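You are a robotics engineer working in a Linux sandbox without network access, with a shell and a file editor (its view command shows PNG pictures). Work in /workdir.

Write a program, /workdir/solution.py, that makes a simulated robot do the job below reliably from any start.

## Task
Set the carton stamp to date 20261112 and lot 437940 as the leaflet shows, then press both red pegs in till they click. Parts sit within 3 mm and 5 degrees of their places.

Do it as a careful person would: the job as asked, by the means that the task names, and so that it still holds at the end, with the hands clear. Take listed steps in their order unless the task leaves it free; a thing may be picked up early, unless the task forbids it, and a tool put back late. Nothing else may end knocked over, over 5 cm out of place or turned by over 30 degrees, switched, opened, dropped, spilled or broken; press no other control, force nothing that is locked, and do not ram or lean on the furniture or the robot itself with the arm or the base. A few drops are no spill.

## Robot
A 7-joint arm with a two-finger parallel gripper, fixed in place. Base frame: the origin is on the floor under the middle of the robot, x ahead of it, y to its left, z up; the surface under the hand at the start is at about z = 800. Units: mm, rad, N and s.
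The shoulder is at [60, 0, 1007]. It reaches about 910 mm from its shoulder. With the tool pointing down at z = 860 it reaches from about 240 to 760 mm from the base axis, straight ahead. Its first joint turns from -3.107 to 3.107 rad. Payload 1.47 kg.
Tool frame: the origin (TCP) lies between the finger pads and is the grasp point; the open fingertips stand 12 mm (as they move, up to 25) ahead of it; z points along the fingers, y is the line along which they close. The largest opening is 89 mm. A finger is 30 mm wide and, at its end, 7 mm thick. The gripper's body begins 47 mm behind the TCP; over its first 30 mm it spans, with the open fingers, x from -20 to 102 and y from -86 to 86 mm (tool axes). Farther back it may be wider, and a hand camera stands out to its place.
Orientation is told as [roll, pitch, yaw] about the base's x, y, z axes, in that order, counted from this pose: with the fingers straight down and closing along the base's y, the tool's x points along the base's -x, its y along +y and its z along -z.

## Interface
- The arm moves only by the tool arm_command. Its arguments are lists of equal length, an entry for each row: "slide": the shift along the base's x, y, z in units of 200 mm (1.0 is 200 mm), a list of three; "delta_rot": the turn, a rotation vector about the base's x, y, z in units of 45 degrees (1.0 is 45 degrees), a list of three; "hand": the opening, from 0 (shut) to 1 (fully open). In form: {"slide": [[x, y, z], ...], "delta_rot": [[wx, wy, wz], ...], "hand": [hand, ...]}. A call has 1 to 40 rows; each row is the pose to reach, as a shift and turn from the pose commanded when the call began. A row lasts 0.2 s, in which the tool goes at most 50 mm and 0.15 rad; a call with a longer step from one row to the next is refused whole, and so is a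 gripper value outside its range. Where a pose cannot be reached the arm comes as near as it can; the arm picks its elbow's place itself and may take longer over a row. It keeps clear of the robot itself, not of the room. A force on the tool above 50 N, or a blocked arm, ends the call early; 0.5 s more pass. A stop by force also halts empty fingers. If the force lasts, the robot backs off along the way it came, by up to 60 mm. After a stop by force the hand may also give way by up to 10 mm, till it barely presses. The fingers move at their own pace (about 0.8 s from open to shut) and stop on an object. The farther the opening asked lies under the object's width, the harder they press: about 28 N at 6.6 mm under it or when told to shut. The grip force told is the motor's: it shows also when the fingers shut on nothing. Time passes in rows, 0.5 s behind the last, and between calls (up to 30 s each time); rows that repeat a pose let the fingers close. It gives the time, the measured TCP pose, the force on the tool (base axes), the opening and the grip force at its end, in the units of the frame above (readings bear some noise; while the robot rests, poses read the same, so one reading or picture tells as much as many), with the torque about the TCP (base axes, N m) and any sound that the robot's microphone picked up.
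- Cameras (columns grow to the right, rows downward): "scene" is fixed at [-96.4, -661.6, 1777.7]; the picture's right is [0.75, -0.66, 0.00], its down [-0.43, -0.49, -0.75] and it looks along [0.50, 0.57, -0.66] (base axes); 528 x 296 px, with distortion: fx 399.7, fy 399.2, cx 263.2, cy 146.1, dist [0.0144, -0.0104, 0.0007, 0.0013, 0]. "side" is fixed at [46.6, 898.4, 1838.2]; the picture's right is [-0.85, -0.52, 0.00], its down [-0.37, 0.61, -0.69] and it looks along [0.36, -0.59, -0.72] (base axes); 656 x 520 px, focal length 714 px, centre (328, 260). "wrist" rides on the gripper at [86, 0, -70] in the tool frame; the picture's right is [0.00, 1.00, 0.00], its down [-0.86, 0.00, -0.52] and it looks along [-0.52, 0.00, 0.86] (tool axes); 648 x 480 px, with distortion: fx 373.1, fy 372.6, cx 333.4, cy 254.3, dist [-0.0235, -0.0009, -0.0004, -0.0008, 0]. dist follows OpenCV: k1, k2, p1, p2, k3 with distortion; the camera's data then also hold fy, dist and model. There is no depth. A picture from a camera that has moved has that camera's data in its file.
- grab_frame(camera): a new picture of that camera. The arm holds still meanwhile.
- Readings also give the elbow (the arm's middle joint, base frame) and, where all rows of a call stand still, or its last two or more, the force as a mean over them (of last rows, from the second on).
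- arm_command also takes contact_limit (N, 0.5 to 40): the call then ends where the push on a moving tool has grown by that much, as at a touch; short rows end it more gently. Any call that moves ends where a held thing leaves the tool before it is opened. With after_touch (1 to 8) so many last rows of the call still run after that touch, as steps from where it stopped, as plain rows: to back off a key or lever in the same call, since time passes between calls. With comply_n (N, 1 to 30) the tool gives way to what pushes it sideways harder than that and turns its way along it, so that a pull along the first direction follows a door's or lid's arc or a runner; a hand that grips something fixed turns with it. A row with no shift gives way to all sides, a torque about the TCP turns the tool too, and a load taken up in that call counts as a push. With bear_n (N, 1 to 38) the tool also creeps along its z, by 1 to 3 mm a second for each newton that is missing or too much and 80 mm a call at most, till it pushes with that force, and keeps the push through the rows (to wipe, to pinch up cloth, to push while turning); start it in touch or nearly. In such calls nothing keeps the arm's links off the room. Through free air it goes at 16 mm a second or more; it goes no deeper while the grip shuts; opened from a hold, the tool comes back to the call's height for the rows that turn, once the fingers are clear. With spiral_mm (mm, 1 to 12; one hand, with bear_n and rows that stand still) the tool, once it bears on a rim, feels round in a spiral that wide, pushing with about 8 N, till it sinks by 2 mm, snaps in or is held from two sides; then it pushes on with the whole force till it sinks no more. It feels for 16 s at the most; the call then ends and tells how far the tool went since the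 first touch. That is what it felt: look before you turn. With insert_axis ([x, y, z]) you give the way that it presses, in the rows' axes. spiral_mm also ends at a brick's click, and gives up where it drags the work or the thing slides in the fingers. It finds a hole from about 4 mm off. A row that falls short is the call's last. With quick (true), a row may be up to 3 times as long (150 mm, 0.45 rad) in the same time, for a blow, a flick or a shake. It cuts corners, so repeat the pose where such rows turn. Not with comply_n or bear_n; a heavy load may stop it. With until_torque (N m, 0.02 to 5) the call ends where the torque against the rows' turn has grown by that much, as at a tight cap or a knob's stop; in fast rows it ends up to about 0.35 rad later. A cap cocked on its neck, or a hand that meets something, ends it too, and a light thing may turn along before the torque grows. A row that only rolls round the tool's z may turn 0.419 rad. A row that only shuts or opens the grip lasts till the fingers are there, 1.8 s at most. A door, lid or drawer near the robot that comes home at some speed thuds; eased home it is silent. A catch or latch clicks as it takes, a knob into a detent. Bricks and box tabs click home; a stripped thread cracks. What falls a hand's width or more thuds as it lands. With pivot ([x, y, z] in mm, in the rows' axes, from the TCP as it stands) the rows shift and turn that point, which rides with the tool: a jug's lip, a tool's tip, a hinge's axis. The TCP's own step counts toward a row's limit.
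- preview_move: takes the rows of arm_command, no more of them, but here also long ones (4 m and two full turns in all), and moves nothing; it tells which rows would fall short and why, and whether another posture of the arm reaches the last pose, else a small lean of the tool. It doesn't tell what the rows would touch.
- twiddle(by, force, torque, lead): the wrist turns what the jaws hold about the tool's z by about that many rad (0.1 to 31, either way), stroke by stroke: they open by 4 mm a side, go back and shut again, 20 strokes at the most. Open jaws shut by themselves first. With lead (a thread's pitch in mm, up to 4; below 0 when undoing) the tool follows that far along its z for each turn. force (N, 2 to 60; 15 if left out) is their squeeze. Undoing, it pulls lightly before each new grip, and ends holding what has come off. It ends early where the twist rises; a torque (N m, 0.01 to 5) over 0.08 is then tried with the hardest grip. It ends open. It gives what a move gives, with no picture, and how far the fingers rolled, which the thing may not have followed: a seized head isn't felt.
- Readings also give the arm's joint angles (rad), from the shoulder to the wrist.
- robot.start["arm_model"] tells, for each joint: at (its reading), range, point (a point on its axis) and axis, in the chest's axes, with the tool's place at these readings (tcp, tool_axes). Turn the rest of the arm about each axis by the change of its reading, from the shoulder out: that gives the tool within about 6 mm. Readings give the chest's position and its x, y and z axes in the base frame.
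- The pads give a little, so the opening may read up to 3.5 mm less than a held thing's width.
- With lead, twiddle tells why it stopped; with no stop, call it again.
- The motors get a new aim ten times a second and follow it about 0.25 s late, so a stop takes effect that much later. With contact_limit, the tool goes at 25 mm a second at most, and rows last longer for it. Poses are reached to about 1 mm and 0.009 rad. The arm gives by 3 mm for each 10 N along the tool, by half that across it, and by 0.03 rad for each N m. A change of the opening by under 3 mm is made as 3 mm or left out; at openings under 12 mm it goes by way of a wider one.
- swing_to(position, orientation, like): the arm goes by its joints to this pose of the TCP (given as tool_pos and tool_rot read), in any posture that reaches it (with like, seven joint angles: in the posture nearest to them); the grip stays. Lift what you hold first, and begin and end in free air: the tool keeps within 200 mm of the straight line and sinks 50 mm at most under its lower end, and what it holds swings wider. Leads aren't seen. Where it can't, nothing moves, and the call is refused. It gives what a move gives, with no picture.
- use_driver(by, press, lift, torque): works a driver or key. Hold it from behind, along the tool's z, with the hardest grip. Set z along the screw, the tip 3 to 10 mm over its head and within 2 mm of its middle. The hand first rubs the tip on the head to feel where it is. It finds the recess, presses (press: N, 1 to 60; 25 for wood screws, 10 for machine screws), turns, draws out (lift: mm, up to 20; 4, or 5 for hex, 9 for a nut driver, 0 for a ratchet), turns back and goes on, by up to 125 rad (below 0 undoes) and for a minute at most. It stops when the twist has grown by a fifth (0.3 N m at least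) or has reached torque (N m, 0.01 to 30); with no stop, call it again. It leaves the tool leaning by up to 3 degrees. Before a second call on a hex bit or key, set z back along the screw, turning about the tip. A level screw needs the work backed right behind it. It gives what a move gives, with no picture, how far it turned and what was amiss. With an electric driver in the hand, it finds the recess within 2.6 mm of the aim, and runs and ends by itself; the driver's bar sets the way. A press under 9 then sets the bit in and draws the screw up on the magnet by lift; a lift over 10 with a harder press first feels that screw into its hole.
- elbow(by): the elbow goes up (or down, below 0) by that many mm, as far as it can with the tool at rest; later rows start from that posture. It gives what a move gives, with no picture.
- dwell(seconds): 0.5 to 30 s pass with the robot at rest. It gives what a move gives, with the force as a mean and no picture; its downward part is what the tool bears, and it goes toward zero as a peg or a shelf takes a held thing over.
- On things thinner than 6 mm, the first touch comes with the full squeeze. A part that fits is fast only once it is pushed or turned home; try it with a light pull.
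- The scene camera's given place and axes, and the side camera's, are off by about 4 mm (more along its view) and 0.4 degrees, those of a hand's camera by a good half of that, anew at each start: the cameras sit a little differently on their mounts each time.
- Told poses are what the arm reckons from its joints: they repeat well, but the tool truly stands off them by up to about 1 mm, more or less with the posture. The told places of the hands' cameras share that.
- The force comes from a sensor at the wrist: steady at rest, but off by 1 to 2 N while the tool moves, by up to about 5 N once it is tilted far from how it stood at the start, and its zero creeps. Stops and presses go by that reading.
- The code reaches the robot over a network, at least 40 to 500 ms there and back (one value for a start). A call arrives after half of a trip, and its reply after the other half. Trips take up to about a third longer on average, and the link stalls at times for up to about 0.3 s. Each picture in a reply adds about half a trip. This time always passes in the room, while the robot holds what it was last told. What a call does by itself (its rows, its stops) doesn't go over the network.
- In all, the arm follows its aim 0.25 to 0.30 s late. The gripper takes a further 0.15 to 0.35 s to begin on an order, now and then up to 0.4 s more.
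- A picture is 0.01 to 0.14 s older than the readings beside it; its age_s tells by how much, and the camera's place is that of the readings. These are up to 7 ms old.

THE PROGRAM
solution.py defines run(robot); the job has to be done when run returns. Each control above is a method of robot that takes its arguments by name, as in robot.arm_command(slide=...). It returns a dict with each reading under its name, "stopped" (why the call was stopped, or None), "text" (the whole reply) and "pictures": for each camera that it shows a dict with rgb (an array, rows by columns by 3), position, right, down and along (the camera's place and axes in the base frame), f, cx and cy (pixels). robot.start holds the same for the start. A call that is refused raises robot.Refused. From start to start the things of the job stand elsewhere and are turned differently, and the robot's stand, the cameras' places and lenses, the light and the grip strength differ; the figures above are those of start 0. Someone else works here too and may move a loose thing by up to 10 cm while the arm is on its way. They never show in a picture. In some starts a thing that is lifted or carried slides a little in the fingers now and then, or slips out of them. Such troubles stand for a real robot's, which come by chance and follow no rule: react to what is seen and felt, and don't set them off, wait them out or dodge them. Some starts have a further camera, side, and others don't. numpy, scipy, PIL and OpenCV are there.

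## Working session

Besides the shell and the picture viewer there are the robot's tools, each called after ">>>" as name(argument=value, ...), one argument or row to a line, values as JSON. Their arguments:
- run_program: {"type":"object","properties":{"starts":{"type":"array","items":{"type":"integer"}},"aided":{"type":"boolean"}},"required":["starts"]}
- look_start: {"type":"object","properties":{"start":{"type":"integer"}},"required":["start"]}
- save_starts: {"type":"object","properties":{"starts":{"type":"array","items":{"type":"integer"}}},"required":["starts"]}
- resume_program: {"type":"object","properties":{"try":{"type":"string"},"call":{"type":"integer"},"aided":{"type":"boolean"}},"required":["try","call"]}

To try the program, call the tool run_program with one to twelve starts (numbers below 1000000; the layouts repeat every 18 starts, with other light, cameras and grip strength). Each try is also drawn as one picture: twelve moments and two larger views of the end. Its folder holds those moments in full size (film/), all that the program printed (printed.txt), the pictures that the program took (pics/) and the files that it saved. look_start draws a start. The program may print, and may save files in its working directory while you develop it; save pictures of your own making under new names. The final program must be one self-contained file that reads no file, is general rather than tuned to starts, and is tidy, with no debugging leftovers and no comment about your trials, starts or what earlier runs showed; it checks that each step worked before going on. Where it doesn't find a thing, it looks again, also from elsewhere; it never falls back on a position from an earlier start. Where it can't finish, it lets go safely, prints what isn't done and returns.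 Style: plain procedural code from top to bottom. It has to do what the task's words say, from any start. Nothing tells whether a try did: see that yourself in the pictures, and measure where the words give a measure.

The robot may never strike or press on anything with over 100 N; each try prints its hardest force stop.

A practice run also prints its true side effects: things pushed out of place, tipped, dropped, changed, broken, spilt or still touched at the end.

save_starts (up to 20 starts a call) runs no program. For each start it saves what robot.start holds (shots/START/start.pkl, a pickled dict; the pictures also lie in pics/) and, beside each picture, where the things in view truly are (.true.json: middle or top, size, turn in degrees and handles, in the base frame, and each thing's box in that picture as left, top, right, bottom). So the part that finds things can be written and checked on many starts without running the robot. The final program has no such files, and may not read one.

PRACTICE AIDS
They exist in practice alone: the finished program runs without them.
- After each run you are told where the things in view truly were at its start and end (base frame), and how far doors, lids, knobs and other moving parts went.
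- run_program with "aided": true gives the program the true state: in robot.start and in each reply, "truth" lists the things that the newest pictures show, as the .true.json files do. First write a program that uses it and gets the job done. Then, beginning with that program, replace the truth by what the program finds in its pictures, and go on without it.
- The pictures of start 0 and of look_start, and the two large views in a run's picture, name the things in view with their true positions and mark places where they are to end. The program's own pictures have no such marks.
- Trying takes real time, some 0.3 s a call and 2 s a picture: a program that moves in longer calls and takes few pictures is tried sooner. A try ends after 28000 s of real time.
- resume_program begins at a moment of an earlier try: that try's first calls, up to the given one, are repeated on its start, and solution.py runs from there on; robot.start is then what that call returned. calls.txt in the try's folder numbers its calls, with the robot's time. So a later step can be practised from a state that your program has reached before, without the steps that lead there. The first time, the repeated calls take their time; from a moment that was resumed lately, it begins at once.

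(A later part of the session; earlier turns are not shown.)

>>> run_program(
  starts=[235,236,237,238,240,242,244,245,246,247],
)

```text
start 235: the program ran to its end; ended at 859 s after 469 calls; force stops 0; side effects: none; picture: runs/024_start235/film.png
truly, at the start (base frame, mm): brass stamp frame middle [673.0, 10.0, 817.0], turned 86.0 degrees; number two type block middle [544.0, 119.0, 815.0], turned -2.0 degrees; number zero type block middle [447.0, 223.0, 815.0], turned 35.0 degrees; number two type block middle [549.0, 400.0, 815.0], turned -60.0 degrees; number six type block middle [681.0, -360.0, 815.0], turned 73.0 degrees; number one type block middle [558.0, 177.0, 815.0], turned 98.0 degrees; number one type block middle [471.0, 91.0, 815.0], turned 176.0 degrees; number one type block middle [690.0, 403.0, 815.0], turned 143.0 degrees; number two type block middle [823.0, 336.0, 815.0], turned 13.0 degrees; number four type block middle [572.0, -11.0, 815.0], turned -39.0 degrees; number three type block middle [510.0, 286.0, 815.0], turned -30.0 degrees; number seven type block middle [476.0, -145.0, 815.0], turned -21.0 degrees; number nine type block middle [570.0, 45.0, 815.0], turned 143.0 degrees; number four type block middle [497.0, 17.0, 815.0], turned 103.0 degrees; number zero type block middle [618.0, 253.0, 821.0], turned 86.0 degrees; red locking peg middle [402.0, 124.0, 810.0], turned -60.0 degrees
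truly, at the end (base frame, mm): brass stamp frame middle [673.0, 10.0, 817.0], turned 86.0 degrees; number two type block middle [636.0, -84.0, 820.0], turned 87.0 degrees; number zero type block middle [703.0, 80.0, 820.0], turned 86.0 degrees; number two type block middle [639.0, -36.0, 820.0], turned 86.0 degrees; number six type block middle [640.0, -12.0, 820.0], turned 86.0 degrees; number one type block middle [642.0, 12.0, 820.0], turned 86.0 degrees; number one type block middle [644.0, 36.0, 820.0], turned 86.0 degrees; number one type block middle [645.0, 60.0, 820.0], turned 86.0 degrees; number two type block middle [647.0, 84.0, 820.0], turned 86.0 degrees; number four type block middle [695.0, -39.0, 820.0], turned 86.0 degrees; number three type block middle [696.0, -16.0, 820.0], turned 86.0 degrees; number seven type block middle [698.0, 8.0, 820.0], turned 86.0 degrees; number nine type block middle [700.0, 32.0, 820.0], turned 86.0 degrees; number four type block middle [701.0, 56.0, 820.0], turned 86.0 degrees; number zero type block middle [638.0, -60.0, 820.0], turned 86.0 degrees; red locking peg middle [649.0, 108.0, 825.0], turned 85.0 degrees
The stamp is set to date 20261112 and lot 437940, and both pegs have clicked.

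start 236: the program ran to its end; ended at 824 s after 495 calls; force stops 0; side effects: none; picture: runs/024_start236/film.png
truly, at the start (base frame, mm): brass stamp frame middle [526.0, -59.0, 817.0], turned 3.0 degrees; number two type block middle [688.0, 133.0, 815.0], turned -147.0 degrees; number zero type block middle [597.0, 55.0, 815.0], turned -132.0 degrees; number two type block middle [352.0, 162.0, 815.0], turned 64.0 degrees; number six type block middle [495.0, -299.0, 815.0], turned 108.0 degrees; number one type block middle [729.0, 404.0, 815.0], turned -59.0 degrees; number one type block middle [594.0, 109.0, 815.0], turned -151.0 degrees; number one type block middle [686.0, 471.0, 815.0], turned 147.0 degrees; number two type block middle [576.0, 435.0, 815.0], turned -178.0 degrees; number four type block middle [644.0, -232.0, 821.0], turned -172.0 degrees; number three type block middle [522.0, 201.0, 815.0], turned 9.0 degrees; number seven type block middle [438.0, -193.0, 815.0], turned 75.0 degrees; number nine type block middle [717.0, -99.0, 815.0], turned 10.0 degrees; number four type block middle [664.0, 60.0, 815.0], turned -145.0 degrees; number zero type block middle [510.0, 89.0, 815.0], turned 158.0 degrees; red locking peg middle [414.0, 283.0, 810.0], turned 71.0 degrees
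truly, at the end (base frame, mm): brass stamp frame middle [526.0, -59.0, 817.0], turned 3.0 degrees; number two type block middle [429.0, -33.0, 820.0], turned 3.0 degrees; number zero type block middle [452.0, -32.0, 820.0], turned 3.0 degrees; number two type block middle [477.0, -31.0, 820.0], turned 3.0 degrees; number six type block middle [501.0, -29.0, 820.0], turned 3.0 degrees; number one type block middle [548.0, -27.0, 820.0], turned 3.0 degrees; number one type block middle [524.0, -28.0, 820.0], turned 3.0 degrees; number one type block middle [573.0, -26.0, 820.0], turned 3.0 degrees; number two type block middle [596.0, -24.0, 820.0], turned 3.0 degrees; number four type block middle [479.0, -86.0, 820.0], turned 3.0 degrees; number three type block middle [504.0, -85.0, 820.0], turned 3.0 degrees; number seven type block middle [527.0, -84.0, 820.0], turned 3.0 degrees; number nine type block middle [552.0, -83.0, 820.0], turned 3.0 degrees; number four type block middle [575.0, -81.0, 820.0], turned 3.0 degrees; number zero type block middle [600.0, -80.0, 820.0], turned 3.0 degrees; red locking peg middle [623.0, -79.0, 825.0], turned 5.0 degrees
The stamp is set to date 20261112 and lot 437940, and both pegs have clicked.

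start 237: the program ran to its end; ended at 882 s after 431 calls; force stops 1, the hardest at 55 N; side effects: none; picture: runs/024_start237/film.png
truly, at the start (base frame, mm): brass stamp frame middle [637.0, 116.0, 817.0], turned -88.0 degrees; number two type block middle [734.0, 4.0, 815.0], turned 19.0 degrees; number zero type block middle [610.0, 479.0, 815.0], turned 11.0 degrees; number two type block middle [354.0, 292.0, 815.0], turned -91.0 degrees; number six type block middle [519.0, -139.0, 815.0], turned 79.0 degrees; number one type block middle [762.0, 140.0, 815.0], turned -103.0 degrees; number one type block middle [485.0, 219.0, 815.0], turned -6.0 degrees; number one type block middle [492.0, 78.0, 815.0], turned -52.0 degrees; number two type block middle [765.0, 194.0, 815.0], turned 120.0 degrees; number four type block middle [715.0, -217.0, 821.0], turned 66.0 degrees; number three type block middle [483.0, 328.0, 815.0], turned -34.0 degrees; number seven type block middle [422.0, -175.0, 815.0], turned 85.0 degrees; number nine type block middle [590.0, -64.0, 815.0], turned -89.0 degrees; number four type block middle [524.0, -19.0, 815.0], turned 41.0 degrees; number zero type block middle [790.0, 407.0, 815.0], turned 41.0 degrees; red locking peg middle [449.0, -13.0, 810.0], turned -6.0 degrees
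truly, at the end (base frame, mm): brass stamp frame middle [638.0, 116.0, 817.0], turned -88.0 degrees; number two type block middle [666.0, 212.0, 820.0], turned -88.0 degrees; number zero type block middle [666.0, 188.0, 820.0], turned -88.0 degrees; number two type block middle [670.0, 44.0, 820.0], turned -89.0 degrees; number six type block middle [668.0, 140.0, 820.0], turned -88.0 degrees; number one type block middle [668.0, 116.0, 820.0], turned -88.0 degrees; number one type block middle [670.0, 68.0, 820.0], turned -88.0 degrees; number one type block middle [669.0, 92.0, 820.0], turned -88.0 degrees; number two type block middle [667.0, 164.0, 820.0], turned -88.0 degrees; number four type block middle [614.0, 67.0, 820.0], turned -88.0 degrees; number three type block middle [612.0, 139.0, 820.0], turned -89.0 degrees; number seven type block middle [612.0, 115.0, 820.0], turned -88.0 degrees; number nine type block middle [613.0, 91.0, 820.0], turned -88.0 degrees; number four type block middle [611.0, 163.0, 820.0], turned -88.0 degrees; number zero type block middle [615.0, 43.0, 820.0], turned -88.0 degrees; red locking peg middle [615.0, 19.0, 825.0], turned -87.0 degrees
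The stamp is set to date 20261112 and lot 437940, and both pegs have clicked.

start 238: the program ran to its end; ended at 868 s after 441 calls; force stops 0; side effects: none; picture: runs/024_start238/film.png
truly, at the start (base frame, mm): brass stamp frame middle [370.0, 43.0, 817.0], turned -90.0 degrees; number two type block middle [683.0, 278.0, 815.0], turned 77.0 degrees; number zero type block middle [666.0, 125.0, 815.0], turned -10.0 degrees; number two type block middle [504.0, 275.0, 815.0], turned 0.0 degrees; number six type block middle [658.0, -31.0, 815.0], turned 26.0 degrees; number one type block middle [503.0, 207.0, 822.0], turned 40.0 degrees; number one type block middle [690.0, -131.0, 815.0], turned -163.0 degrees; number one type block middle [601.0, -39.0, 815.0], turned -131.0 degrees; number two type block middle [736.0, -82.0, 815.0], turned -154.0 degrees; number four type block middle [542.0, -24.0, 815.0], turned -153.0 degrees; number three type block middle [699.0, 344.0, 815.0], turned 99.0 degrees; number seven type block middle [684.0, -82.0, 815.0], turned -148.0 degrees; number nine type block middle [481.0, -127.0, 815.0], turned -11.0 degrees; number four type block middle [577.0, -161.0, 815.0], turned -43.0 degrees; number zero type block middle [739.0, 150.0, 815.0], turned 88.0 degrees; red locking peg middle [704.0, 24.0, 810.0], turned 87.0 degrees
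truly, at the end (base frame, mm): brass stamp frame middle [370.0, 43.0, 817.0], turned -90.0 degrees; number two type block middle [402.0, -29.0, 820.0], turned -88.0 degrees; number zero type block middle [401.0, 115.0, 820.0], turned -90.0 degrees; number two type block middle [401.0, 139.0, 820.0], turned -90.0 degrees; number six type block middle [401.0, 67.0, 820.0], turned -90.0 degrees; number one type block middle [401.0, -5.0, 820.0], turned -90.0 degrees; number one type block middle [402.0, 20.0, 820.0], turned -90.0 degrees; number one type block middle [401.0, 43.0, 820.0], turned -90.0 degrees; number two type block middle [401.0, 91.0, 820.0], turned -90.0 degrees; number four type block middle [345.0, 91.0, 820.0], turned -90.0 degrees; number three type block middle [346.0, 67.0, 820.0], turned -90.0 degrees; number seven type block middle [345.0, 43.0, 820.0], turned -90.0 degrees; number nine type block middle [345.0, 19.0, 820.0], turned -90.0 degrees; number four type block middle [346.0, -5.0, 820.0], turned -90.0 degrees; number zero type block middle [345.0, -29.0, 820.0], turned -90.0 degrees; red locking peg middle [402.0, -53.0, 825.0], turned -90.0 degrees
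The stamp is set to date 20261112 and lot 437940, and both pegs have clicked.

start 240: the program ran to its end; ended at 716 s after 437 calls; force stops 1, the hardest at 50 N; side effects: none; picture: runs/024_start240/film.png
truly, at the start (base frame, mm): brass stamp frame middle [623.0, 251.0, 817.0], turned -41.0 degrees; number two type block middle [727.0, 295.0, 815.0], turned -145.0 degrees; number zero type block middle [449.0, 180.0, 815.0], turned 164.0 degrees; number two type block middle [508.0, 360.0, 815.0], turned -126.0 degrees; number six type block middle [559.0, 12.0, 815.0], turned -147.0 degrees; number one type block middle [328.0, 503.0, 815.0], turned -26.0 degrees; number one type block middle [387.0, 555.0, 815.0], turned -139.0 degrees; number one type block middle [438.0, 596.0, 815.0], turned 139.0 degrees; number two type block middle [373.0, 204.0, 815.0], turned 17.0 degrees; number four type block middle [613.0, 451.0, 815.0], turned -65.0 degrees; number three type block middle [419.0, 248.0, 815.0], turned -64.0 degrees; number seven type block middle [551.0, 81.0, 815.0], turned 32.0 degrees; number nine type block middle [570.0, 163.0, 815.0], turned 90.0 degrees; number four type block middle [675.0, -69.0, 815.0], turned 88.0 degrees; number zero type block middle [643.0, 408.0, 815.0], turned 36.0 degrees; red locking peg middle [577.0, 546.0, 810.0], turned -39.0 degrees
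truly, at the end (base frame, mm): brass stamp frame middle [623.0, 251.0, 817.0], turned -41.0 degrees; number two type block middle [571.0, 337.0, 820.0], turned -41.0 degrees; number zero type block middle [662.0, 185.0, 820.0], turned -41.0 degrees; number two type block middle [608.0, 306.0, 820.0], turned -41.0 degrees; number six type block middle [625.0, 290.0, 820.0], turned -41.0 degrees; number one type block middle [662.0, 258.0, 820.0], turned -41.0 degrees; number one type block middle [644.0, 274.0, 820.0], turned -42.0 degrees; number one type block middle [680.0, 243.0, 820.0], turned -41.0 degrees; number two type block middle [698.0, 227.0, 820.0], turned -41.0 degrees; number four type block middle [571.0, 264.0, 820.0], turned -41.0 degrees; number three type block middle [589.0, 248.0, 820.0], turned -41.0 degrees; number seven type block middle [608.0, 232.0, 820.0], turned -41.0 degrees; number nine type block middle [625.0, 216.0, 820.0], turned -41.0 degrees; number four type block middle [643.0, 201.0, 820.0], turned -41.0 degrees; number zero type block middle [589.0, 322.0, 820.0], turned -42.0 degrees; red locking peg middle [680.0, 169.0, 825.0], turned -42.0 degrees
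The stamp is set to date 20261112 and lot 437940, and both pegs have clicked.

start 242: the program ran to its end; ended at 712 s after 357 calls; force stops 0; side effects: none; picture: runs/024_start242/film.png
truly, at the start (base frame, mm): brass stamp frame middle [628.0, 114.0, 817.0], turned -89.0 degrees; number two type block middle [597.0, 543.0, 815.0], turned -161.0 degrees; number zero type block middle [691.0, 508.0, 815.0], turned 44.0 degrees; number two type block middle [364.0, 236.0, 815.0], turned 24.0 degrees; number six type block middle [772.0, 51.0, 815.0], turned -180.0 degrees; number one type block middle [532.0, 110.0, 815.0], turned 85.0 degrees; number one type block middle [683.0, 277.0, 815.0], turned 94.0 degrees; number one type block middle [727.0, 236.0, 815.0], turned -104.0 degrees; number two type block middle [501.0, 294.0, 815.0], turned -50.0 degrees; number four type block middle [462.0, -50.0, 815.0], turned -175.0 degrees; number three type block middle [502.0, 394.0, 810.0], turned -147.0 degrees; number seven type block middle [434.0, 23.0, 815.0], turned -48.0 degrees; number nine type block middle [732.0, 185.0, 815.0], turned -173.0 degrees; number four type block middle [773.0, -168.0, 815.0], turned -11.0 degrees; number zero type block middle [460.0, 432.0, 815.0], turned 134.0 degrees; red locking peg middle [413.0, 152.0, 810.0], turned -179.0 degrees
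truly, at the end (base frame, mm): 
Stopped: the block 2 could not be set in
Not done, by row and pocket: date 8, lot 3, lot 4, lot 5, lot 6, lot 7, lot 8, date 9, lot 9

start 244: the program ran to its end; ended at 875 s after 478 calls; force stops 0; side effects: none; picture: runs/024_start244/film.png
truly, at the start (base frame, mm): brass stamp frame middle [683.0, 59.0, 817.0], turned -2.0 degrees; number two type block middle [618.0, 357.0, 815.0], turned -178.0 degrees; number zero type block middle [404.0, 96.0, 815.0], turned 93.0 degrees; number two type block middle [454.0, -75.0, 815.0], turned 109.0 degrees; number six type block middle [523.0, -85.0, 815.0], turned 7.0 degrees; number one type block middle [550.0, 166.0, 815.0], turned -138.0 degrees; number one type block middle [621.0, 154.0, 821.0], turned 9.0 degrees; number one type block middle [402.0, 160.0, 815.0], turned -179.0 degrees; number two type block middle [553.0, -146.0, 815.0], turned -124.0 degrees; number four type block middle [457.0, -134.0, 815.0], turned -2.0 degrees; number three type block middle [699.0, -72.0, 815.0], turned 46.0 degrees; number seven type block middle [534.0, -339.0, 815.0], turned -13.0 degrees; number nine type block middle [601.0, -44.0, 815.0], turned -173.0 degrees; number four type block middle [668.0, -404.0, 815.0], turned -147.0 degrees; number zero type block middle [826.0, 204.0, 815.0], turned -56.0 degrees; red locking peg middle [813.0, -166.0, 810.0], turned -114.0 degrees
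truly, at the end (base frame, mm): brass stamp frame middle [683.0, 59.0, 817.0], turned -2.0 degrees; number two type block middle [756.0, 87.0, 820.0], turned -2.0 degrees; number zero type block middle [612.0, 93.0, 820.0], turned -2.0 degrees; number two type block middle [637.0, 91.0, 820.0], turned -2.0 degrees; number six type block middle [661.0, 91.0, 820.0], turned -2.0 degrees; number one type block middle [732.0, 88.0, 820.0], turned -3.0 degrees; number one type block middle [684.0, 90.0, 820.0], turned -2.0 degrees; number one type block middle [709.0, 89.0, 820.0], turned -2.0 degrees; number two type block middle [589.0, 93.0, 820.0], turned -3.0 degrees; number four type block middle [634.0, 35.0, 820.0], turned -2.0 degrees; number three type block middle [658.0, 35.0, 820.0], turned -2.0 degrees; number seven type block middle [683.0, 34.0, 820.0], turned -2.0 degrees; number nine type block middle [707.0, 33.0, 820.0], turned -2.0 degrees; number four type block middle [730.0, 32.0, 820.0], turned -3.0 degrees; number zero type block middle [754.0, 31.0, 820.0], turned -3.0 degrees; red locking peg middle [778.0, 30.0, 825.0], turned -1.0 degrees
The stamp is set to date 20261112 and lot 437940, and both pegs have clicked.

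start 245: the program ran to its end; ended at 944 s after 519 calls; force stops 0; side effects: none; picture: runs/024_start245/film.png
truly, at the start (base frame, mm): brass stamp frame middle [613.0, 66.0, 817.0], turned -90.0 degrees; number two type block middle [543.0, 251.0, 815.0], turned -59.0 degrees; number zero type block middle [673.0, 478.0, 815.0], turned -137.0 degrees; number two type block middle [728.0, 143.0, 815.0], turned -58.0 degrees; number six type block middle [687.0, -296.0, 815.0], turned -120.0 degrees; number one type block middle [491.0, 333.0, 815.0], turned -71.0 degrees; number one type block middle [736.0, 95.0, 815.0], turned 141.0 degrees; number one type block middle [737.0, 378.0, 815.0], turned 158.0 degrees; number two type block middle [507.0, 443.0, 815.0], turned 76.0 degrees; number four type block middle [472.0, 34.0, 815.0], turned 58.0 degrees; number three type block middle [601.0, 496.0, 815.0], turned -177.0 degrees; number seven type block middle [491.0, -163.0, 815.0], turned 6.0 degrees; number nine type block middle [515.0, -21.0, 815.0], turned -51.0 degrees; number four type block middle [521.0, -82.0, 815.0], turned -1.0 degrees; number zero type block middle [669.0, 231.0, 814.0], turned 164.0 degrees; red locking peg middle [436.0, 224.0, 810.0], turned 86.0 degrees
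truly, at the end (base frame, mm): brass stamp frame middle [638.0, 48.0, 817.0], turned -91.0 degrees; number two type block middle [670.0, 144.0, 820.0], turned -91.0 degrees; number zero type block middle [670.0, 120.0, 820.0], turned -91.0 degrees; number two type block middle [668.0, -25.0, 820.0], turned -91.0 degrees; number six type block middle [670.0, 72.0, 820.0], turned -91.0 degrees; number one type block middle [668.0, 23.0, 820.0], turned -91.0 degrees; number one type block middle [669.0, 48.0, 820.0], turned -91.0 degrees; number one type block middle [668.0, -1.0, 820.0], turned -91.0 degrees; number two type block middle [670.0, 96.0, 820.0], turned -91.0 degrees; number four type block middle [614.0, 97.0, 820.0], turned -91.0 degrees; number three type block middle [613.0, 72.0, 820.0], turned -91.0 degrees; number seven type block middle [613.0, 48.0, 820.0], turned -91.0 degrees; number nine type block middle [612.0, 25.0, 820.0], turned -91.0 degrees; number four type block middle [612.0, 1.0, 820.0], turned -91.0 degrees; number zero type block middle [612.0, -23.0, 820.0], turned -92.0 degrees; red locking peg middle [611.0, -47.0, 825.0], turned -93.0 degrees
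The stamp is set to date 20261112 and lot 437940, and both pegs have clicked.

start 246: the program ran to its end; ended at 1009 s after 541 calls; force stops 0; side effects: none; picture: runs/024_start246/film.png
truly, at the start (base frame, mm): brass stamp frame middle [763.0, 21.0, 817.0], turned -94.0 degrees; number two type block middle [552.0, -46.0, 815.0], turned -32.0 degrees; number zero type block middle [518.0, 170.0, 815.0], turned 94.0 degrees; number two type block middle [607.0, 454.0, 815.0], turned -34.0 degrees; number six type block middle [601.0, 88.0, 815.0], turned -67.0 degrees; number one type block middle [851.0, 269.0, 815.0], turned -168.0 degrees; number one type block middle [645.0, -42.0, 815.0], turned -137.0 degrees; number one type block middle [654.0, 167.0, 815.0], turned 40.0 degrees; number two type block middle [642.0, 401.0, 810.0], turned -83.0 degrees; number four type block middle [685.0, -317.0, 815.0], turned 109.0 degrees; number three type block middle [730.0, 360.0, 821.0], turned 118.0 degrees; number seven type block middle [770.0, -346.0, 815.0], turned -133.0 degrees; number nine type block middle [602.0, -90.0, 815.0], turned -74.0 degrees; number four type block middle [544.0, -163.0, 815.0], turned -49.0 degrees; number zero type block middle [613.0, 30.0, 815.0], turned 66.0 degrees; red locking peg middle [538.0, 95.0, 810.0], turned 162.0 degrees
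truly, at the end (base frame, mm): brass stamp frame middle [802.0, 0.0, 817.0], turned -85.0 degrees; number two type block middle [825.0, 98.0, 820.0], turned -85.0 degrees; number zero type block middle [783.0, -73.0, 820.0], turned -85.0 degrees; number two type block middle [829.0, 51.0, 820.0], turned -85.0 degrees; number six type block middle [831.0, 27.0, 820.0], turned -85.0 degrees; number one type block middle [837.0, -45.0, 820.0], turned -85.0 degrees; number one type block middle [833.0, 3.0, 820.0], turned -85.0 degrees; number one type block middle [835.0, -21.0, 820.0], turned -85.0 degrees; number two type block middle [839.0, -69.0, 820.0], turned -85.0 degrees; number four type block middle [781.0, -49.0, 820.0], turned -85.0 degrees; number three type block middle [775.0, 22.0, 820.0], turned -85.0 degrees; number seven type block middle [777.0, -2.0, 820.0], turned -85.0 degrees; number nine type block middle [779.0, -26.0, 820.0], turned -85.0 degrees; number four type block middle [773.0, 46.0, 820.0], turned -85.0 degrees; number zero type block middle [827.0, 75.0, 820.0], turned -85.0 degrees; red locking peg middle [841.0, -93.0, 825.0], turned 96.0 degrees
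The stamp is set to date 20261112 and lot 437940, and both pegs have clicked.

start 247: the program ran to its end; ended at 928 s after 459 calls; force stops 0; side effects: none; picture: runs/024_start247/film.png
truly, at the start (base frame, mm): brass stamp frame middle [556.0, 330.0, 817.0], turned -45.0 degrees; number two type block middle [705.0, 314.0, 815.0], turned 115.0 degrees; number zero type block middle [277.0, 331.0, 815.0], turned -97.0 degrees; number two type block middle [442.0, 435.0, 818.0], turned 27.0 degrees; number six type block middle [729.0, 277.0, 815.0], turned 131.0 degrees; number one type block middle [416.0, 207.0, 815.0], turned -21.0 degrees; number one type block middle [429.0, 267.0, 815.0], turned -170.0 degrees; number one type block middle [357.0, 343.0, 815.0], turned -139.0 degrees; number two type block middle [281.0, 646.0, 815.0], turned 18.0 degrees; number four type block middle [547.0, 155.0, 815.0], turned 86.0 degrees; number three type block middle [490.0, 247.0, 815.0], turned 35.0 degrees; number seven type block middle [624.0, -17.0, 815.0], turned -48.0 degrees; number nine type block middle [358.0, 187.0, 815.0], turned -9.0 degrees; number four type block middle [888.0, 207.0, 815.0], turned 164.0 degrees; number zero type block middle [328.0, 485.0, 821.0], turned -137.0 degrees; red locking peg middle [552.0, 554.0, 810.0], turned 169.0 degrees
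truly, at the end (base frame, mm): brass stamp frame middle [574.0, 287.0, 817.0], turned -45.0 degrees; number two type block middle [646.0, 259.0, 820.0], turned -45.0 degrees; number zero type block middle [544.0, 359.0, 820.0], turned -45.0 degrees; number two type block middle [561.0, 343.0, 820.0], turned -46.0 degrees; number six type block middle [578.0, 326.0, 820.0], turned -44.0 degrees; number one type block middle [613.0, 292.0, 820.0], turned -45.0 degrees; number one type block middle [595.0, 309.0, 820.0], turned -45.0 degrees; number one type block middle [630.0, 276.0, 820.0], turned -45.0 degrees; number two type block middle [527.0, 377.0, 820.0], turned -45.0 degrees; number four type block middle [522.0, 303.0, 820.0], turned -45.0 degrees; number three type block middle [539.0, 286.0, 820.0], turned -45.0 degrees; number seven type block middle [556.0, 270.0, 820.0], turned -45.0 degrees; number nine type block middle [574.0, 253.0, 820.0], turned -45.0 degrees; number four type block middle [591.0, 236.0, 820.0], turned -45.0 degrees; number zero type block middle [607.0, 219.0, 820.0], turned -43.0 degrees; red locking peg middle [625.0, 202.0, 825.0], turned 136.0 degrees
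The stamp is set to date 20261112 and lot 437940, and both pegs have clicked.
```

```bash
cd /workdir && cat sm.sh; ls runs/024_start242; tail -n 90 runs/024_start242/trace.txt | cut -c1-200
```

```text
#!/bin/bash
# summary of unusual events
for r in "${@:2}"; do f=runs/$1_start$r/trace.txt; echo "== $r  in:$(grep -c ' in [bp]' $f) bear:$(grep -c ' bear ' $f) wiggle:$(grep -c " wiggle " $f) spiral:$(grep -c ' spiral ' $f)"; grep -v " frame (\| grip 0\| in [bp]\| sits 0\.[5-9]\| gripped 0\.[3-9]\| take [0-9a-z]* 0\.[4-9].* True\| spiral \| wiggle \| bear \|find_frame\|leaflet\|carton\|board\| press \| ease \|new block\|new peg\|gone block None\|left the tool.*\[\|L13 frame\| parts \|as much as was asked\| down .*lean\|examine peg\|identify peg None .0\.[5-9]" $f | cut -c1-105 | sed 's/  */ /g; s/stopped in row.*//' | head -${N:-40}; done
calls.txt
film
film.png
keep.pkl
pics
printed.txt
replies.pkl
solution.py
trace.txt
194s L35 gripped 0.49 [0. 0. 0.] [ 0.2  0.6 -0. ] [-0.4 -0.2 -0.7] [ 0.3 -0.4 -0. ] 28.0
202s L36 grip 0.43 0.49 0.0 [0. 0. 0.]
202s L36 frame (30.5, 4) 0.83 [-0.1 -1.  -0.4]
208s L36 in block [-0.2  0.2 17.7] [0.4 0.1 0.1] [-1.8, -0.3, 2.8] lean 0 28.0 []
209s L36 ease [659.2, 108.9, 844.0] [-0.1, 0.1, 0.7]
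212s L37 sits 1.0 [-0.   0.2  0.1] 1.4
215s L38 take 1 0.78 True [-0.4 -0.4  0. ] [726. 236. 814.] lean 1 open 41
222s L39 gripped 0.39 [0. 0. 0.] [ 0.3  0.7 -0. ] [ 0.1  0.4 -0.3] [ 0.  -0.1  0.1] 28.0
226s L40 grip 0.42 0.39 0.1 [ 0. -0.  0.]
226s L40 frame (30.5, 5) 0.86 [ 0.1  0.2 -0.3]
232s L40 SHORT stopped in row 6: the force on the tool changed by as much as was asked; the commanded pose now lies on the row's line, as far along as the tool got [ 0.4  0.  11.8] [-0.5, 0.2, 0.0] [0
232s L40 in block [-0.   0.6 17.9] [-0.   0.4 10.3] [-0.5, 0.2, 0.0] lean 0 28.0 ["stopped in row 6: the force on the tool changed by as much as was asked; the commanded pose now lies on the row's lin
234s L40 bear [-0.2  0.3 10.3] [-7.4, -1.0, 12.3]
236s L40 wiggle [ 0.2  0.3 10.3] [-7.6, -0.9, 12.6]
237s L40 wiggle [ 0.5 -0.3  1.9] [-1.1, -0.4, 0.2]
240s L41 sits 0.89 [ 0.   0.2 -0. ] 1.4
242s L42 take 1 0.73 True [-0.  -0.3  0. ] [682. 277. 813.] lean 0 open 41
250s L43 gripped 0.54 [0. 0. 0.] [-0.7  0.4 -0. ] [-0.6  0.6 -0.6] [ 0. -0. -0.] 28.0
258s L44 grip 0.41 0.54 0.1 [ 0. -0.  0.]
258s L44 frame (30.5, 6) 0.86 [ 0.3  0.3 -0.7]
265s L44 SHORT stopped in row 7: the force on the tool changed by as much as was asked; the commanded pose now lies on the row's line, as far along as the tool got [ 0.3 -0.6 11. ] [-0.4, -0.4, 0.2] [
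265s L44 in block [-0.2 -0.3 18. ] [0.7 0.3 9.5] [-0.4, -0.4, 0.2] lean 1 28.0 ["stopped in row 7: the force on the tool changed by as much as was asked; the commanded pose now lies on the row's line,
266s L44 bear [0.8 0.2 9.4] [-5.8, -2.5, 12.2]
268s L44 wiggle [1.  0.2 9.4] [-5.1, -2.1, 10.8]
270s L44 wiggle [ 1.  -0.3 -0.4] [-4.8, -2.6, 9.8]
271s L44 ease [659.3, 61.8, 843.2] [1.1, -0.9, 2.8]
272s L44 ease [659.2, 61.8, 843.2] [2.7, -0.6, 1.1]
273s L44 ease [659.4, 61.9, 843.3] [0.8, -0.3, 0.5]
276s L45 sits 0.8 [-0.2 -0.2 -0.2] 1.8
280s L46 take 2 0.73 True [ 0.3 -0.1  0. ] [598. 543. 814.] lean 20 open 41
288s L47 gripped 0.54 [0. 0. 0.] [-0.   0.3 -0. ] [-0.4  0.6 -0.6] [-0.2 -0.2  0.1] 28.0
293s L47 SHORT stopped in row 12: the held thing left the tool; the commanded pose is now the measured one [ 14.8 280.9  -0.7] [0.3, 0.1, -0.1] [0.314, 0.717, 0.208, 1.285, -0.11, 0.991, -0.323]
293s L47 LOST 2 [675. 311. 895.] stopped in row 12: the held thing left the tool; the commanded pose is now the measured one
303s L50 examine block None [501. 393. 814.]
316s L54 identify block 3 [0.65 0.64 0.64 0.36 0.35 0.35] 96 [501.9 393.9 809.8] [-1.    0.01 -0.02]
316s L54 SEARCH block 2
345s L63 new block [824. 297. 814.] 248 1.0
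345s L63 examine block None [824. 297. 814.]
366s L67 identify block None [0.61 0.61 0.61 0.61 0.6  0.53] 96 [828.8 293.4 814.9] [ 0.   -0.03 -1.  ]
366s L67 BLOCKED None [829. 293. 815.]
366s L67 examine block None [829. 293. 815.]
387s L71 identify block None [0.72 0.71 0.55 0.52 0.48 0.47] 16 [828.2 294.  815.1] [ 0.01 -0.02 -1.  ]
387s L71 BLOCKED None [828. 294. 815.]
387s L71 examine block None [828. 294. 815.]
402s L75 identify block None [0.65 0.64 0.61 0.52 0.51 0.46] 96 [828.6 292.9 815.3] [ 0.01 -0.02 -1.  ]
402s L75 BLOCKED None [829. 293. 815.]
402s L75 examine block None [829. 293. 815.]
422s L79 identify block None [0.56 0.55 0.51 0.48 0.48 0.47] 96 [828.3 293.7 816.2] [ 0.03 -0.01 -1.  ]
422s L79 BLOCKED None [828. 294. 816.]
422s L79 examine block None [828. 294. 816.]
444s L83 identify block None [0.65 0.65 0.64 0.54 0.52 0.51] 96 [828.1 294.1 815.2] [-0.01  0.02 -1.  ]
444s L83 BLOCKED None [828. 294. 815.]
444s L83 examine block None [828. 294. 815.]
463s L87 identify block None [0.66 0.65 0.48 0.48 0.47 0.45] 96 [828.3 293.5 815.3] [ 0.03 -0.02 -1.  ]
463s L87 BLOCKED None [828. 293. 815.]
463s L87 examine block None [828. 293. 815.]
482s L91 identify block None [0.63 0.61 0.52 0.51 0.5  0.49] 96 [828.  293.3 815.6] [-0.03  0.01 -1.  ]
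482s L91 BLOCKED None [828. 293. 816.]
482s L91 examine block None [828. 293. 816.]
502s L95 identify block None [0.64 0.64 0.62 0.52 0.47 0.47] 96 [828.1 293.5 815.4] [ 0.01 -0.01 -1.  ]
502s L95 BLOCKED None [828. 294. 815.]
502s L95 examine block None [828. 294. 815.]
522s L99 identify block None [0.57 0.57 0.55 0.51 0.51 0.5 ] 96 [828.7 292.9 814.5] [-0.    0.03 -1.  ]
522s L99 BLOCKED None [829. 293. 814.]
522s L99 examine block None [829. 293. 814.]
542s L103 identify block None [0.53 0.46 0.45 0.44 0.43 0.39] 96 [828.5 293.  815. ] [ 0.12 -0.02 -0.99]
542s L103 BLOCKED None [828. 293. 815.]
542s L103 examine block None [828. 293. 815.]
563s L107 identify block None [0.66 0.65 0.65 0.51 0.47 0.45] 96 [828.4 293.5 815.1] [ 0.02 -0.02 -1.  ]
563s L107 BLOCKED None [828. 294. 815.]
563s L107 examine block None [828. 294. 815.]
583s L111 identify block None [0.67 0.67 0.67 0.56 0.51 0.49] 96 [828.2 293.7 815.1] [-0.01  0.03 -1.  ]
583s L111 BLOCKED None [828. 294. 815.]
583s L111 examine block None [828. 294. 815.]
603s L115 identify block None [0.6  0.6  0.58 0.49 0.49 0.49] 96 [828.3 293.6 814.9] [-0.01  0.03 -1.  ]
603s L115 BLOCKED None [828. 294. 815.]
603s L115 examine block None [828. 294. 815.]
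623s L119 identify block None [0.57 0.56 0.56 0.56 0.47 0.46] 96 [828.8 293.3 814.5] [ 0.01 -0.03 -1.  ]
623s L119 BLOCKED None [829. 293. 814.]
623s L119 examine block None [829. 293. 814.]
643s L123 identify block None [0.67 0.67 0.52 0.51 0.5  0.5 ] 96 [828.  293.6 815.7] [-0.02  0.02 -1.  ]
643s L123 BLOCKED None [828. 294. 816.]
643s L123 examine block None [828. 294. 816.]
663s L127 identify block None [0.59 0.56 0.54 0.47 0.47 0.46] 96 [828.2 293.  815.3] [-0.03  0.   -1.  ]
663s L127 BLOCKED None [828. 293. 815.]
663s L127 examine block None [828. 293. 815.]
684s L131 identify block None [0.65 0.64 0.63 0.53 0.51 0.51] 96 [828.4 293.6 815. ] [-0.02  0.02 -1.  ]
684s L131 BLOCKED None [828. 294. 815.]
684s L131 examine block None [828. 294. 815.]
704s L135 identify block None [0.59 0.59 0.59 0.58 0.52 0.49] 96 [830.6 290.2 810.5] [-0.98 -0.08  0.2 ]
```

View /workdir/runs/024_start242/film.png

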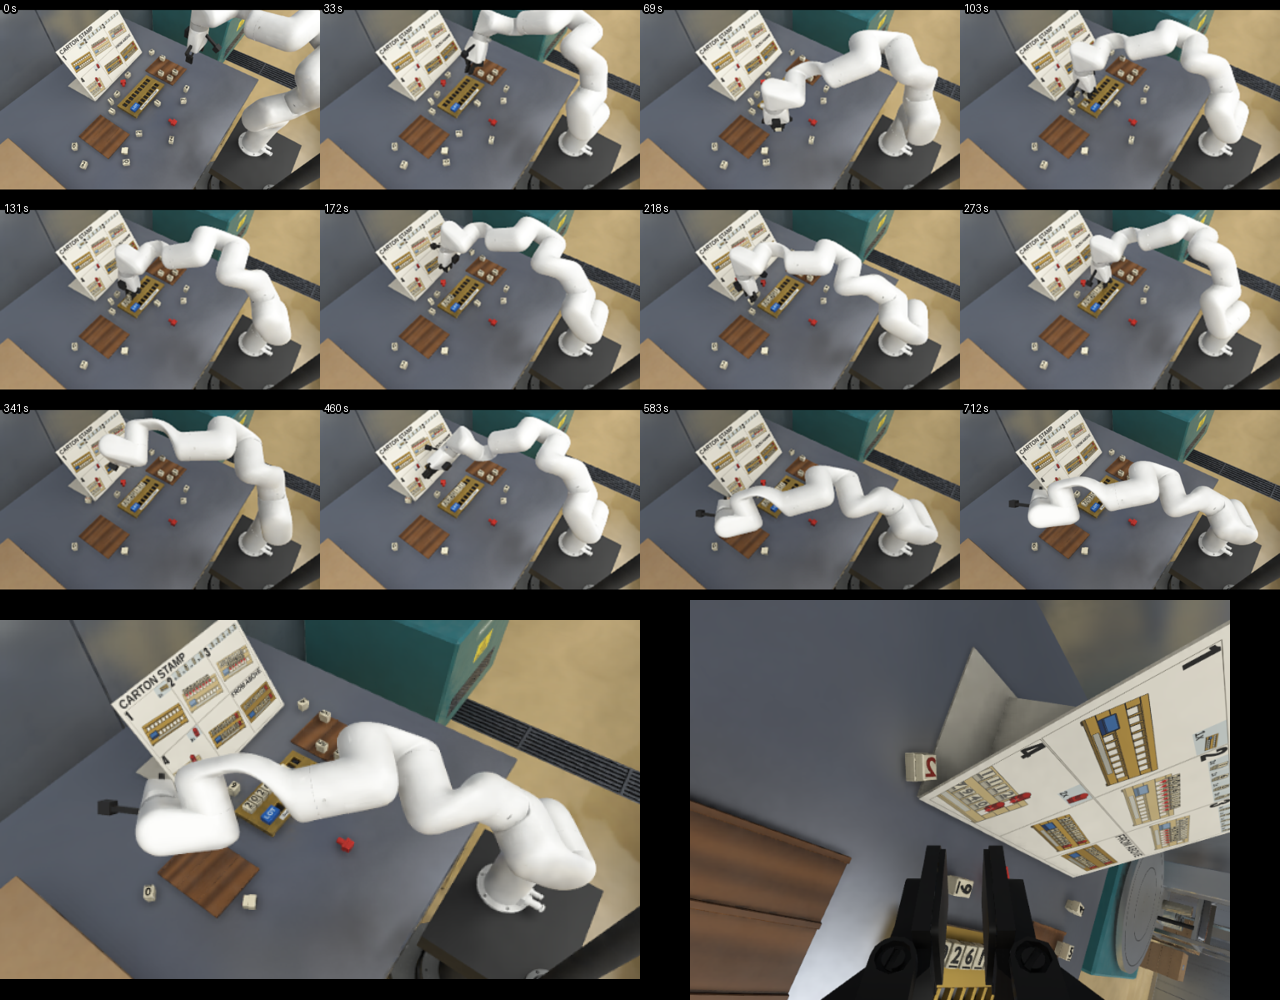

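```bash
cd /workdir && cat src/p3.py | head -330
```

```text
# ---------------------------------------------------------------- looking round

def views_of(target, distance, count):
    return [look() for tool in viewpoints(target, distance, count) if travel(tool)]


def overview(bearing, offset):
    """Pictures of a sector of the table, taken from high up along a near and a far arc."""
    spin = np.pi / 2 * np.sign(world.reply['joint angles'][6] or 1)
    near = [(420 + offset, 0.12, turn) for turn in (-0.66, -0.22, 0.22, 0.66)]
    far = [(600 + offset, 0.3, turn) for turn in (0.76, 0.38, 0, -0.38, -0.76)]
    views = []
    for reach, tilt, turn in near + far:
        eye = (pose(world.shoulder * (1, 1, 0), (0, 0, bearing + turn)) @ pose((reach, 0, TABLE + 370), (0, -tilt, 0))
               @ pose(turn=(0, 0, spin - np.pi / 2)) @ pose(turn=(np.pi, 0, 0)))
        tool = eye @ np.linalg.inv(world.mount)
        if inverse(tool)[1][0] and travel(tool):
            views.append(look())
    return views


def bearing_of(where):
    return np.arctan2(where[1, 3] - world.shoulder[1], where[0, 3] - world.shoulder[0])


def survey():
    """Finds the frame, the furniture and the parts, and learns how the wrist camera sits."""
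    fixed = [make_view(picture) for name, picture in world.robot.start['pictures'].items() if name != 'wrist']
    guess = find_frame(fixed)
    set_opening(14)
    for bearing in ([bearing_of(guess)] if guess is not None else []) + [0.2, 1.2, -0.8]:
        views = overview(bearing, 0)
        found = find_frame(views)
        if found is not None:
            break
    else:
        raise Stuck('the stamp frame was not found')
    if abs(bearing_of(found) - bearing) > 0.25:
        views = overview(bearing_of(found), 0)
    world.frame = new_thing('frame', found)
    balance_colours(views)
    refine(world.frame, views, (5, 5, 0, 0, 0, 0.03), (9, 7, 5, 4, 3, 2), with_camera=True)
    find_leaflet(views)
    find_furniture(views)
    views += views_of(middle(world.frame), 235, 4)
    calibrate(views)
    notice(views)
    find_furniture(views)
    feet = [middle(part) for part in world.parts if part.known] + list(place(world.frame.pose, corners(SHAPES['frame'][0])))
    world.worktop = cv2.convexHull(np.float32(feet)[:, :2].copy())
    log('parts', ' '.join(f"{p.digit or p.kind}{'' if p.sure else '?'}" for p in world.parts))  #D


def put_frame(where):
    """Takes the frame to be at a pose, with the parts that sit in it."""
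    world.frame.pose = where
    for part in world.parts:
        if part.pocket:
            part.pose = where @ part.seat


def fit_frame(guess, views, spread):
    """The frame's best fit from several starts near a guess, as (merit, pose)."""
    fits = []
    for x, y, yaw in np.vstack([np.zeros(3), np.diag([4, 4, 0.035]), -np.diag([4, 4, 0.035])]):
        put_frame(guess @ pose((x, y, 0), (0, 0, yaw)))
        for _ in range(2):
            share = refine(world.frame, views, spread, (8, 5, 3, 2, 1.5))
        fits.append((share - 0.015 * length((world.frame.pose - guess)[:2, 3]), world.frame.pose))
        if share > 0.8:
            break
    return max(fits, key=itemgetter(0))


def track_frame(view, spread=(2, 2, 0, 0, 0, 0.02)):
    """Follows the frame in a view; False if it isn't where it was, True also if little of it shows.

    The pockets look alike, so the frame may not fit better when it is shifted by whole pockets.
    """
    world.frame_share = -1  #D
    if len(find_edges(view, world.frame, 2)[0]) < 110:
        return True
    before, matches = world.frame.pose, []
    merit, best = fit_frame(before, [view], spread)
    for pockets_off in (0, 1, -1, 2, -2, 3, -3, 4, -4):
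        put_frame(best @ pose((pockets_off * PITCH, 0, 0)))
        matches.append(fit_share(world.frame, view) * len(find_edges(view, world.frame, 2)[0]))
    found = merit > 0.46 and matches[0] > 0.9 * max(matches)
    world.frame_share = merit  #D
    if not found: log('frame lost', round(merit, 2), np.round(matches))  #D
    put_frame(best if found else before)
    return found


def find_frame_again():
    for attempt in range(3):
        views = overview(bearing_of(world.frame.pose), 0) if attempt else views_of(middle(world.frame), 330, 3)
        found = find_frame(views)
        if found is not None:
            merit, best = fit_frame(found, views, (5, 5, 0, 0, 0, 0.03))
            log('refound', round(merit, 2), (best - found)[:2, 3].round(1))  #D
            put_frame(best)
            if merit > 0.4:
                notice(views)
                return
    raise Stuck('the stamp frame was not found again')


def observe(views):
    """Takes in new views; False if the frame had to be looked for, which moves the arm."""
    if all([track_frame(view) for view in views]):
        notice(views)
        return True
    find_frame_again()
    return False


def examine(part):
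    """Looks at a part from several sides to learn how it lies; drops it from the list if it is none."""
    point = middle(part)
    log('examine', part.kind, part.digit, point.round())  #D
    part.sure = part.examined = False
    views = views_of(point, 200, 4)
    observe(views)
    for other in sorted(loose_parts(), key=lambda other: length(middle(other) - point)):
        spot = middle(other)
        if not other.sure and length(spot - point) < 35 and not identify(other, views):
            log('not identified', other.kind, spot.round())  #D
            forget(other)
            world.bare.append(spot)


def look_around(point):
    """Looks for a part that has left its place."""
    world.bare = []
    set_opening(14)
    observe(views_of(point * (1, 1, 0) + (0, 0, TABLE + 15), 310, 3))


def likely_part(kind, digit):
    """A loose part that is, or may turn out to be, the one wanted; unsure ones are examined till there is one."""
    def rank(part):
        return part.failures, not part.sure, lean(part.pose) > 0.5, length(middle(part) - middle(world.frame))

    for _ in range(20):
        loose = sorted([part for part in loose_parts() if part.kind == kind], key=rank)
        wanted = [part for part in loose if part.known and part.digit == digit]
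        unread = [part for part in loose if part.known and part.digit is None]
        unsure = [part for part in loose if not part.sure]
        part = (wanted or unread or unsure or [None])[0]
        if part is None or part.sure:
            return part
        examine(part)
    return None


def find_part(kind, digit):
    """Finds a part, if need be by searching the table again and at last by reading all digits anew."""
    part = likely_part(kind, digit)
    for turn, offset, reread in ((0, 0, False), (0.2, -40, False), (-0.2, 30, True), (1.0, 0, False), (-1.0, 0, False)):
        if part is None:
            log('SEARCH', kind, digit)  #D
            world.bare = []
            set_opening(14)
            observe(overview(bearing_of(world.frame.pose) + turn, offset))
            for other in loose_parts():
                other.sure = other.sure and not (reread and other.kind == kind)
            part = likely_part(kind, digit)
    if part is None:
        raise Stuck(f'no {kind} {digit or ""} was found')
    return part


# ---------------------------------------------------------------- handling parts

def still_holding():
    """Whether the part is in the fingers; if it has fallen, looks where it went."""
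    if world.reply['grip_width'] > 8:
        return True
    log('LOST', world.held.digit, world.tool[:3, 3].round(), world.reply['stopped'])  #D
    point = middle(world.held)
    forget(world.held)
    world.held = None
    follow([withdrawn(world.tool, max(world.tool[2, 3] + 20, TABLE + 120))])
    look_around(point)
    return False


def take(thing, grasp):
    """Checks a thing from above, goes down round it and grips it; False if that didn't work."""
    if world.opening < 30:
        set_opening(36)
    if not travel(raised(thing.pose @ grasp.pose, HOVER)):
        return False
    view, point = look(), middle(thing)
    if not observe([view]):
        return False
    if all(thing is not other for other in things()):
        log('changed')  #D
        look_around(point)
        return False
    if thing is not world.frame:
        before = thing.pose  #D
        share = refine(thing, [view], (2, 2, 0, 0, 0, 0.08), (6, 4, 3, 2, 1.5))
        log('take', thing.digit or thing.kind, round(share, 2), thing.sure, (thing.pose[:3, 3] - before[:3, 3]).round(1), middle(thing).round(), 'lean', round(np.degrees(lean(thing.pose @ grasp.pose @ DOWN))), 'open', round(grasp.opening))  #D
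        if share < 0.4 or not thing.sure:
            examine(thing)
            return False
    tool = thing.pose @ grasp.pose
    heights = height_map(thing, min(grasp.margin, 0) - 1.5)
    if clearance(tool, hand_points(grasp.width, grasp.opening - grasp.width), heights) < -1:
        log('no room')  #D
        return False
    world.opening = grasp.opening
    above = raised(tool, 30)
    follow([raised(tool, world.tool[2, 3] - tool[2, 3]), above], 20)
    settle(above)
    if follow([tool], 5, contact_limit=7):
        set_opening(0)
        if -3.5 < world.reply['grip_width'] - grasp.width < 2:
            return True
        log('bad width', world.reply['grip_width'])  #D
        set_opening(grasp.opening)
    follow([withdrawn(world.tool, world.tool[2, 3] + HOVER)], 15)
    if thing is not world.frame:
        doubt(thing, point)
    look_around(point)
    return False


def twist():
    """How far the part in the fingers may be turned about its own axis: the fingers don't square a knob."""
    return 0.03 * (world.reply['grip_width'] < KNOB + 1.5)


def pick_up(part, grasp):
    if not take(part, grasp):
        return False
    view = look()
    planned = part.pose @ grasp.pose
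    off = np.linalg.inv(world.tool) @ planned
    world.grip = pose(off[:3, 3] * (1, 0, 1), turn_between(np.eye(4), off) * (0, 1, 0)) @ np.linalg.inv(grasp.pose)
    part.pose, part.sightings = world.tool @ world.grip, []
    before = part.pose  #D
    share = refine(part, [view], (1, 1, 0, 0, 0, twist()), (5, 3, 2, 1.5))
    log('gripped', round(share, 2), np.degrees(turn_between(before, part.pose)).round(1), (np.linalg.inv(world.tool) @ part.pose - np.linalg.inv(world.tool) @ before)[:3, 3].round(1), off[:3, 3].round(1), np.degrees(turn_between(np.eye(4), off)).round(1), world.reply['grip_width'])  #D
    keep('A', part=part.pose, nominal=before, kind=part.kind, digit=part.digit, tool=world.tool)  #D
    world.held, world.grip, world.grip_share = part, np.linalg.inv(world.tool) @ part.pose, share
    follow([raised(world.tool, 12), raised(world.tool, HOVER)], 15)
    return still_holding()


def measure_grip(view):
    """Fits how the part sits in the fingers where it has slid or turned; False if no fit is good."""
    part, fits = world.held, []
    before = part.pose
    keep('B', part=part.pose, kind=part.kind, digit=part.digit, tool=world.tool)  #D
    share = refine(part, [view], (1, 0.5, 0, 0, 0, twist()), (5, 3, 2, 1.5), world.tool)
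    moved = length(part.pose[:3, 3] - before[:3, 3])
    log('grip', round(share, 2), round(world.grip_share, 2), round(moved, 1), np.degrees(turn_between(before, part.pose)).round(1))  #D
    if moved < 0.9 and share > 0.7 * world.grip_share:
        world.grip = np.linalg.inv(world.tool) @ part.pose
        return True
    part.pose = before
    pivot = pose(middle(part)) @ pose(-world.tool[:3, 3]) @ world.tool
    relative = np.linalg.inv(pivot) @ part.pose
    for across, along, angle in product((0, -4, 4), (0, 4, -4), (0, -0.2, 0.2, -0.45, 0.45)):
        part.pose = pivot @ pose((across, 0, along), (0, angle, 0)) @ relative
        fits.append((refine(part, [view], (1.5, 0.7, 1, 0.015, 0.06, 0.015 + twist()), (8, 5, 3, 2, 1.5), world.tool), part.pose))
    best, part.pose = max(fits, key=lambda fit: fit[0])
    change = np.linalg.inv(pivot) @ part.pose @ np.linalg.inv(relative)  #D
    log('SLID', round(best, 2), change[:3, 3].round(1), np.degrees(turn_between(np.eye(4), change)).round(1))  #D
    if best > 0.4 and (moved > 0.9 or best > share + 0.25):
        world.grip, world.grip_share = np.linalg.inv(world.tool) @ part.pose, best
    part.pose = world.tool @ world.grip
    return best > 0.4


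def let_go():
    world.held = None
    set_opening(world.reply['grip_width'] + RELEASE)
    follow([raised(world.tool, 15), withdrawn(world.tool, world.tool[2, 3] + HOVER)], 15)


def present_grasp():
    return [Record(pose=np.linalg.inv(world.grip), width=world.reply['grip_width'], cost=0)]


def set_down(part, target=None):
    """Puts the held part on the bare table, upright if it can."""
    for attempt in range(4):
        if target is None:
            plan = choose(part, present_grasp(), *resting_places(part))
            if not plan:
                break
            target = plan.target
        arrived = travel(raised(target @ np.linalg.inv(world.grip), HOVER))
        if not still_holding():
            return
        view = look()
        measured = measure_grip(view)
        notice([view])
        tool = target @ np.linalg.inv(world.grip)
        heights = height_map(part, -1.5)
        free = clearance(target, surface_points(part.boxes[1], 5), heights) > -4
        if arrived and free and clearance(tool, hand_points(world.reply['grip_width'], RELEASE), heights) > -1.5:
            follow([raised(tool, HOVER - 5), raised(tool, 25)], 15)
            follow([raised(tool, -2 if measured else -12)], 4, contact_limit=4)
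            log('down', (world.tool[:3, 3] - tool[:3, 3]).round(1), world.reply['force'], 'lean', round(np.degrees(lean(tool @ DOWN))), round(np.degrees(lean(target))))  #D
            if not still_holding():
                return
            let_go()
            part.pose = raised(part.pose, target[2, 3] - part.pose[2, 3])
            steady = abs(target[2, :3]).max() > 0.999
            readable = part.kind == 'peg' or bool(part.digit) or lean(target) > 0.5
            part.sure = part.examined = measured and steady and readable
            return
        target = None
    raise Stuck('no free place was found to put a part down')


def sits_in(part, views):
    """Whether the views show the part square and fully down in its pocket."""
    expected = part.pose
    share = refine(part, views, (1, 1, 1.5, 0.03, 0.03, 0.05), (6, 4, 3, 2, 1.5))
    offset = place(np.linalg.inv(pocket_pose(part.pocket)), [middle(part)])[0] - (0, 0, 15)
    turned = length(turn_between(expected, part.pose))
    part.pose = expected
```

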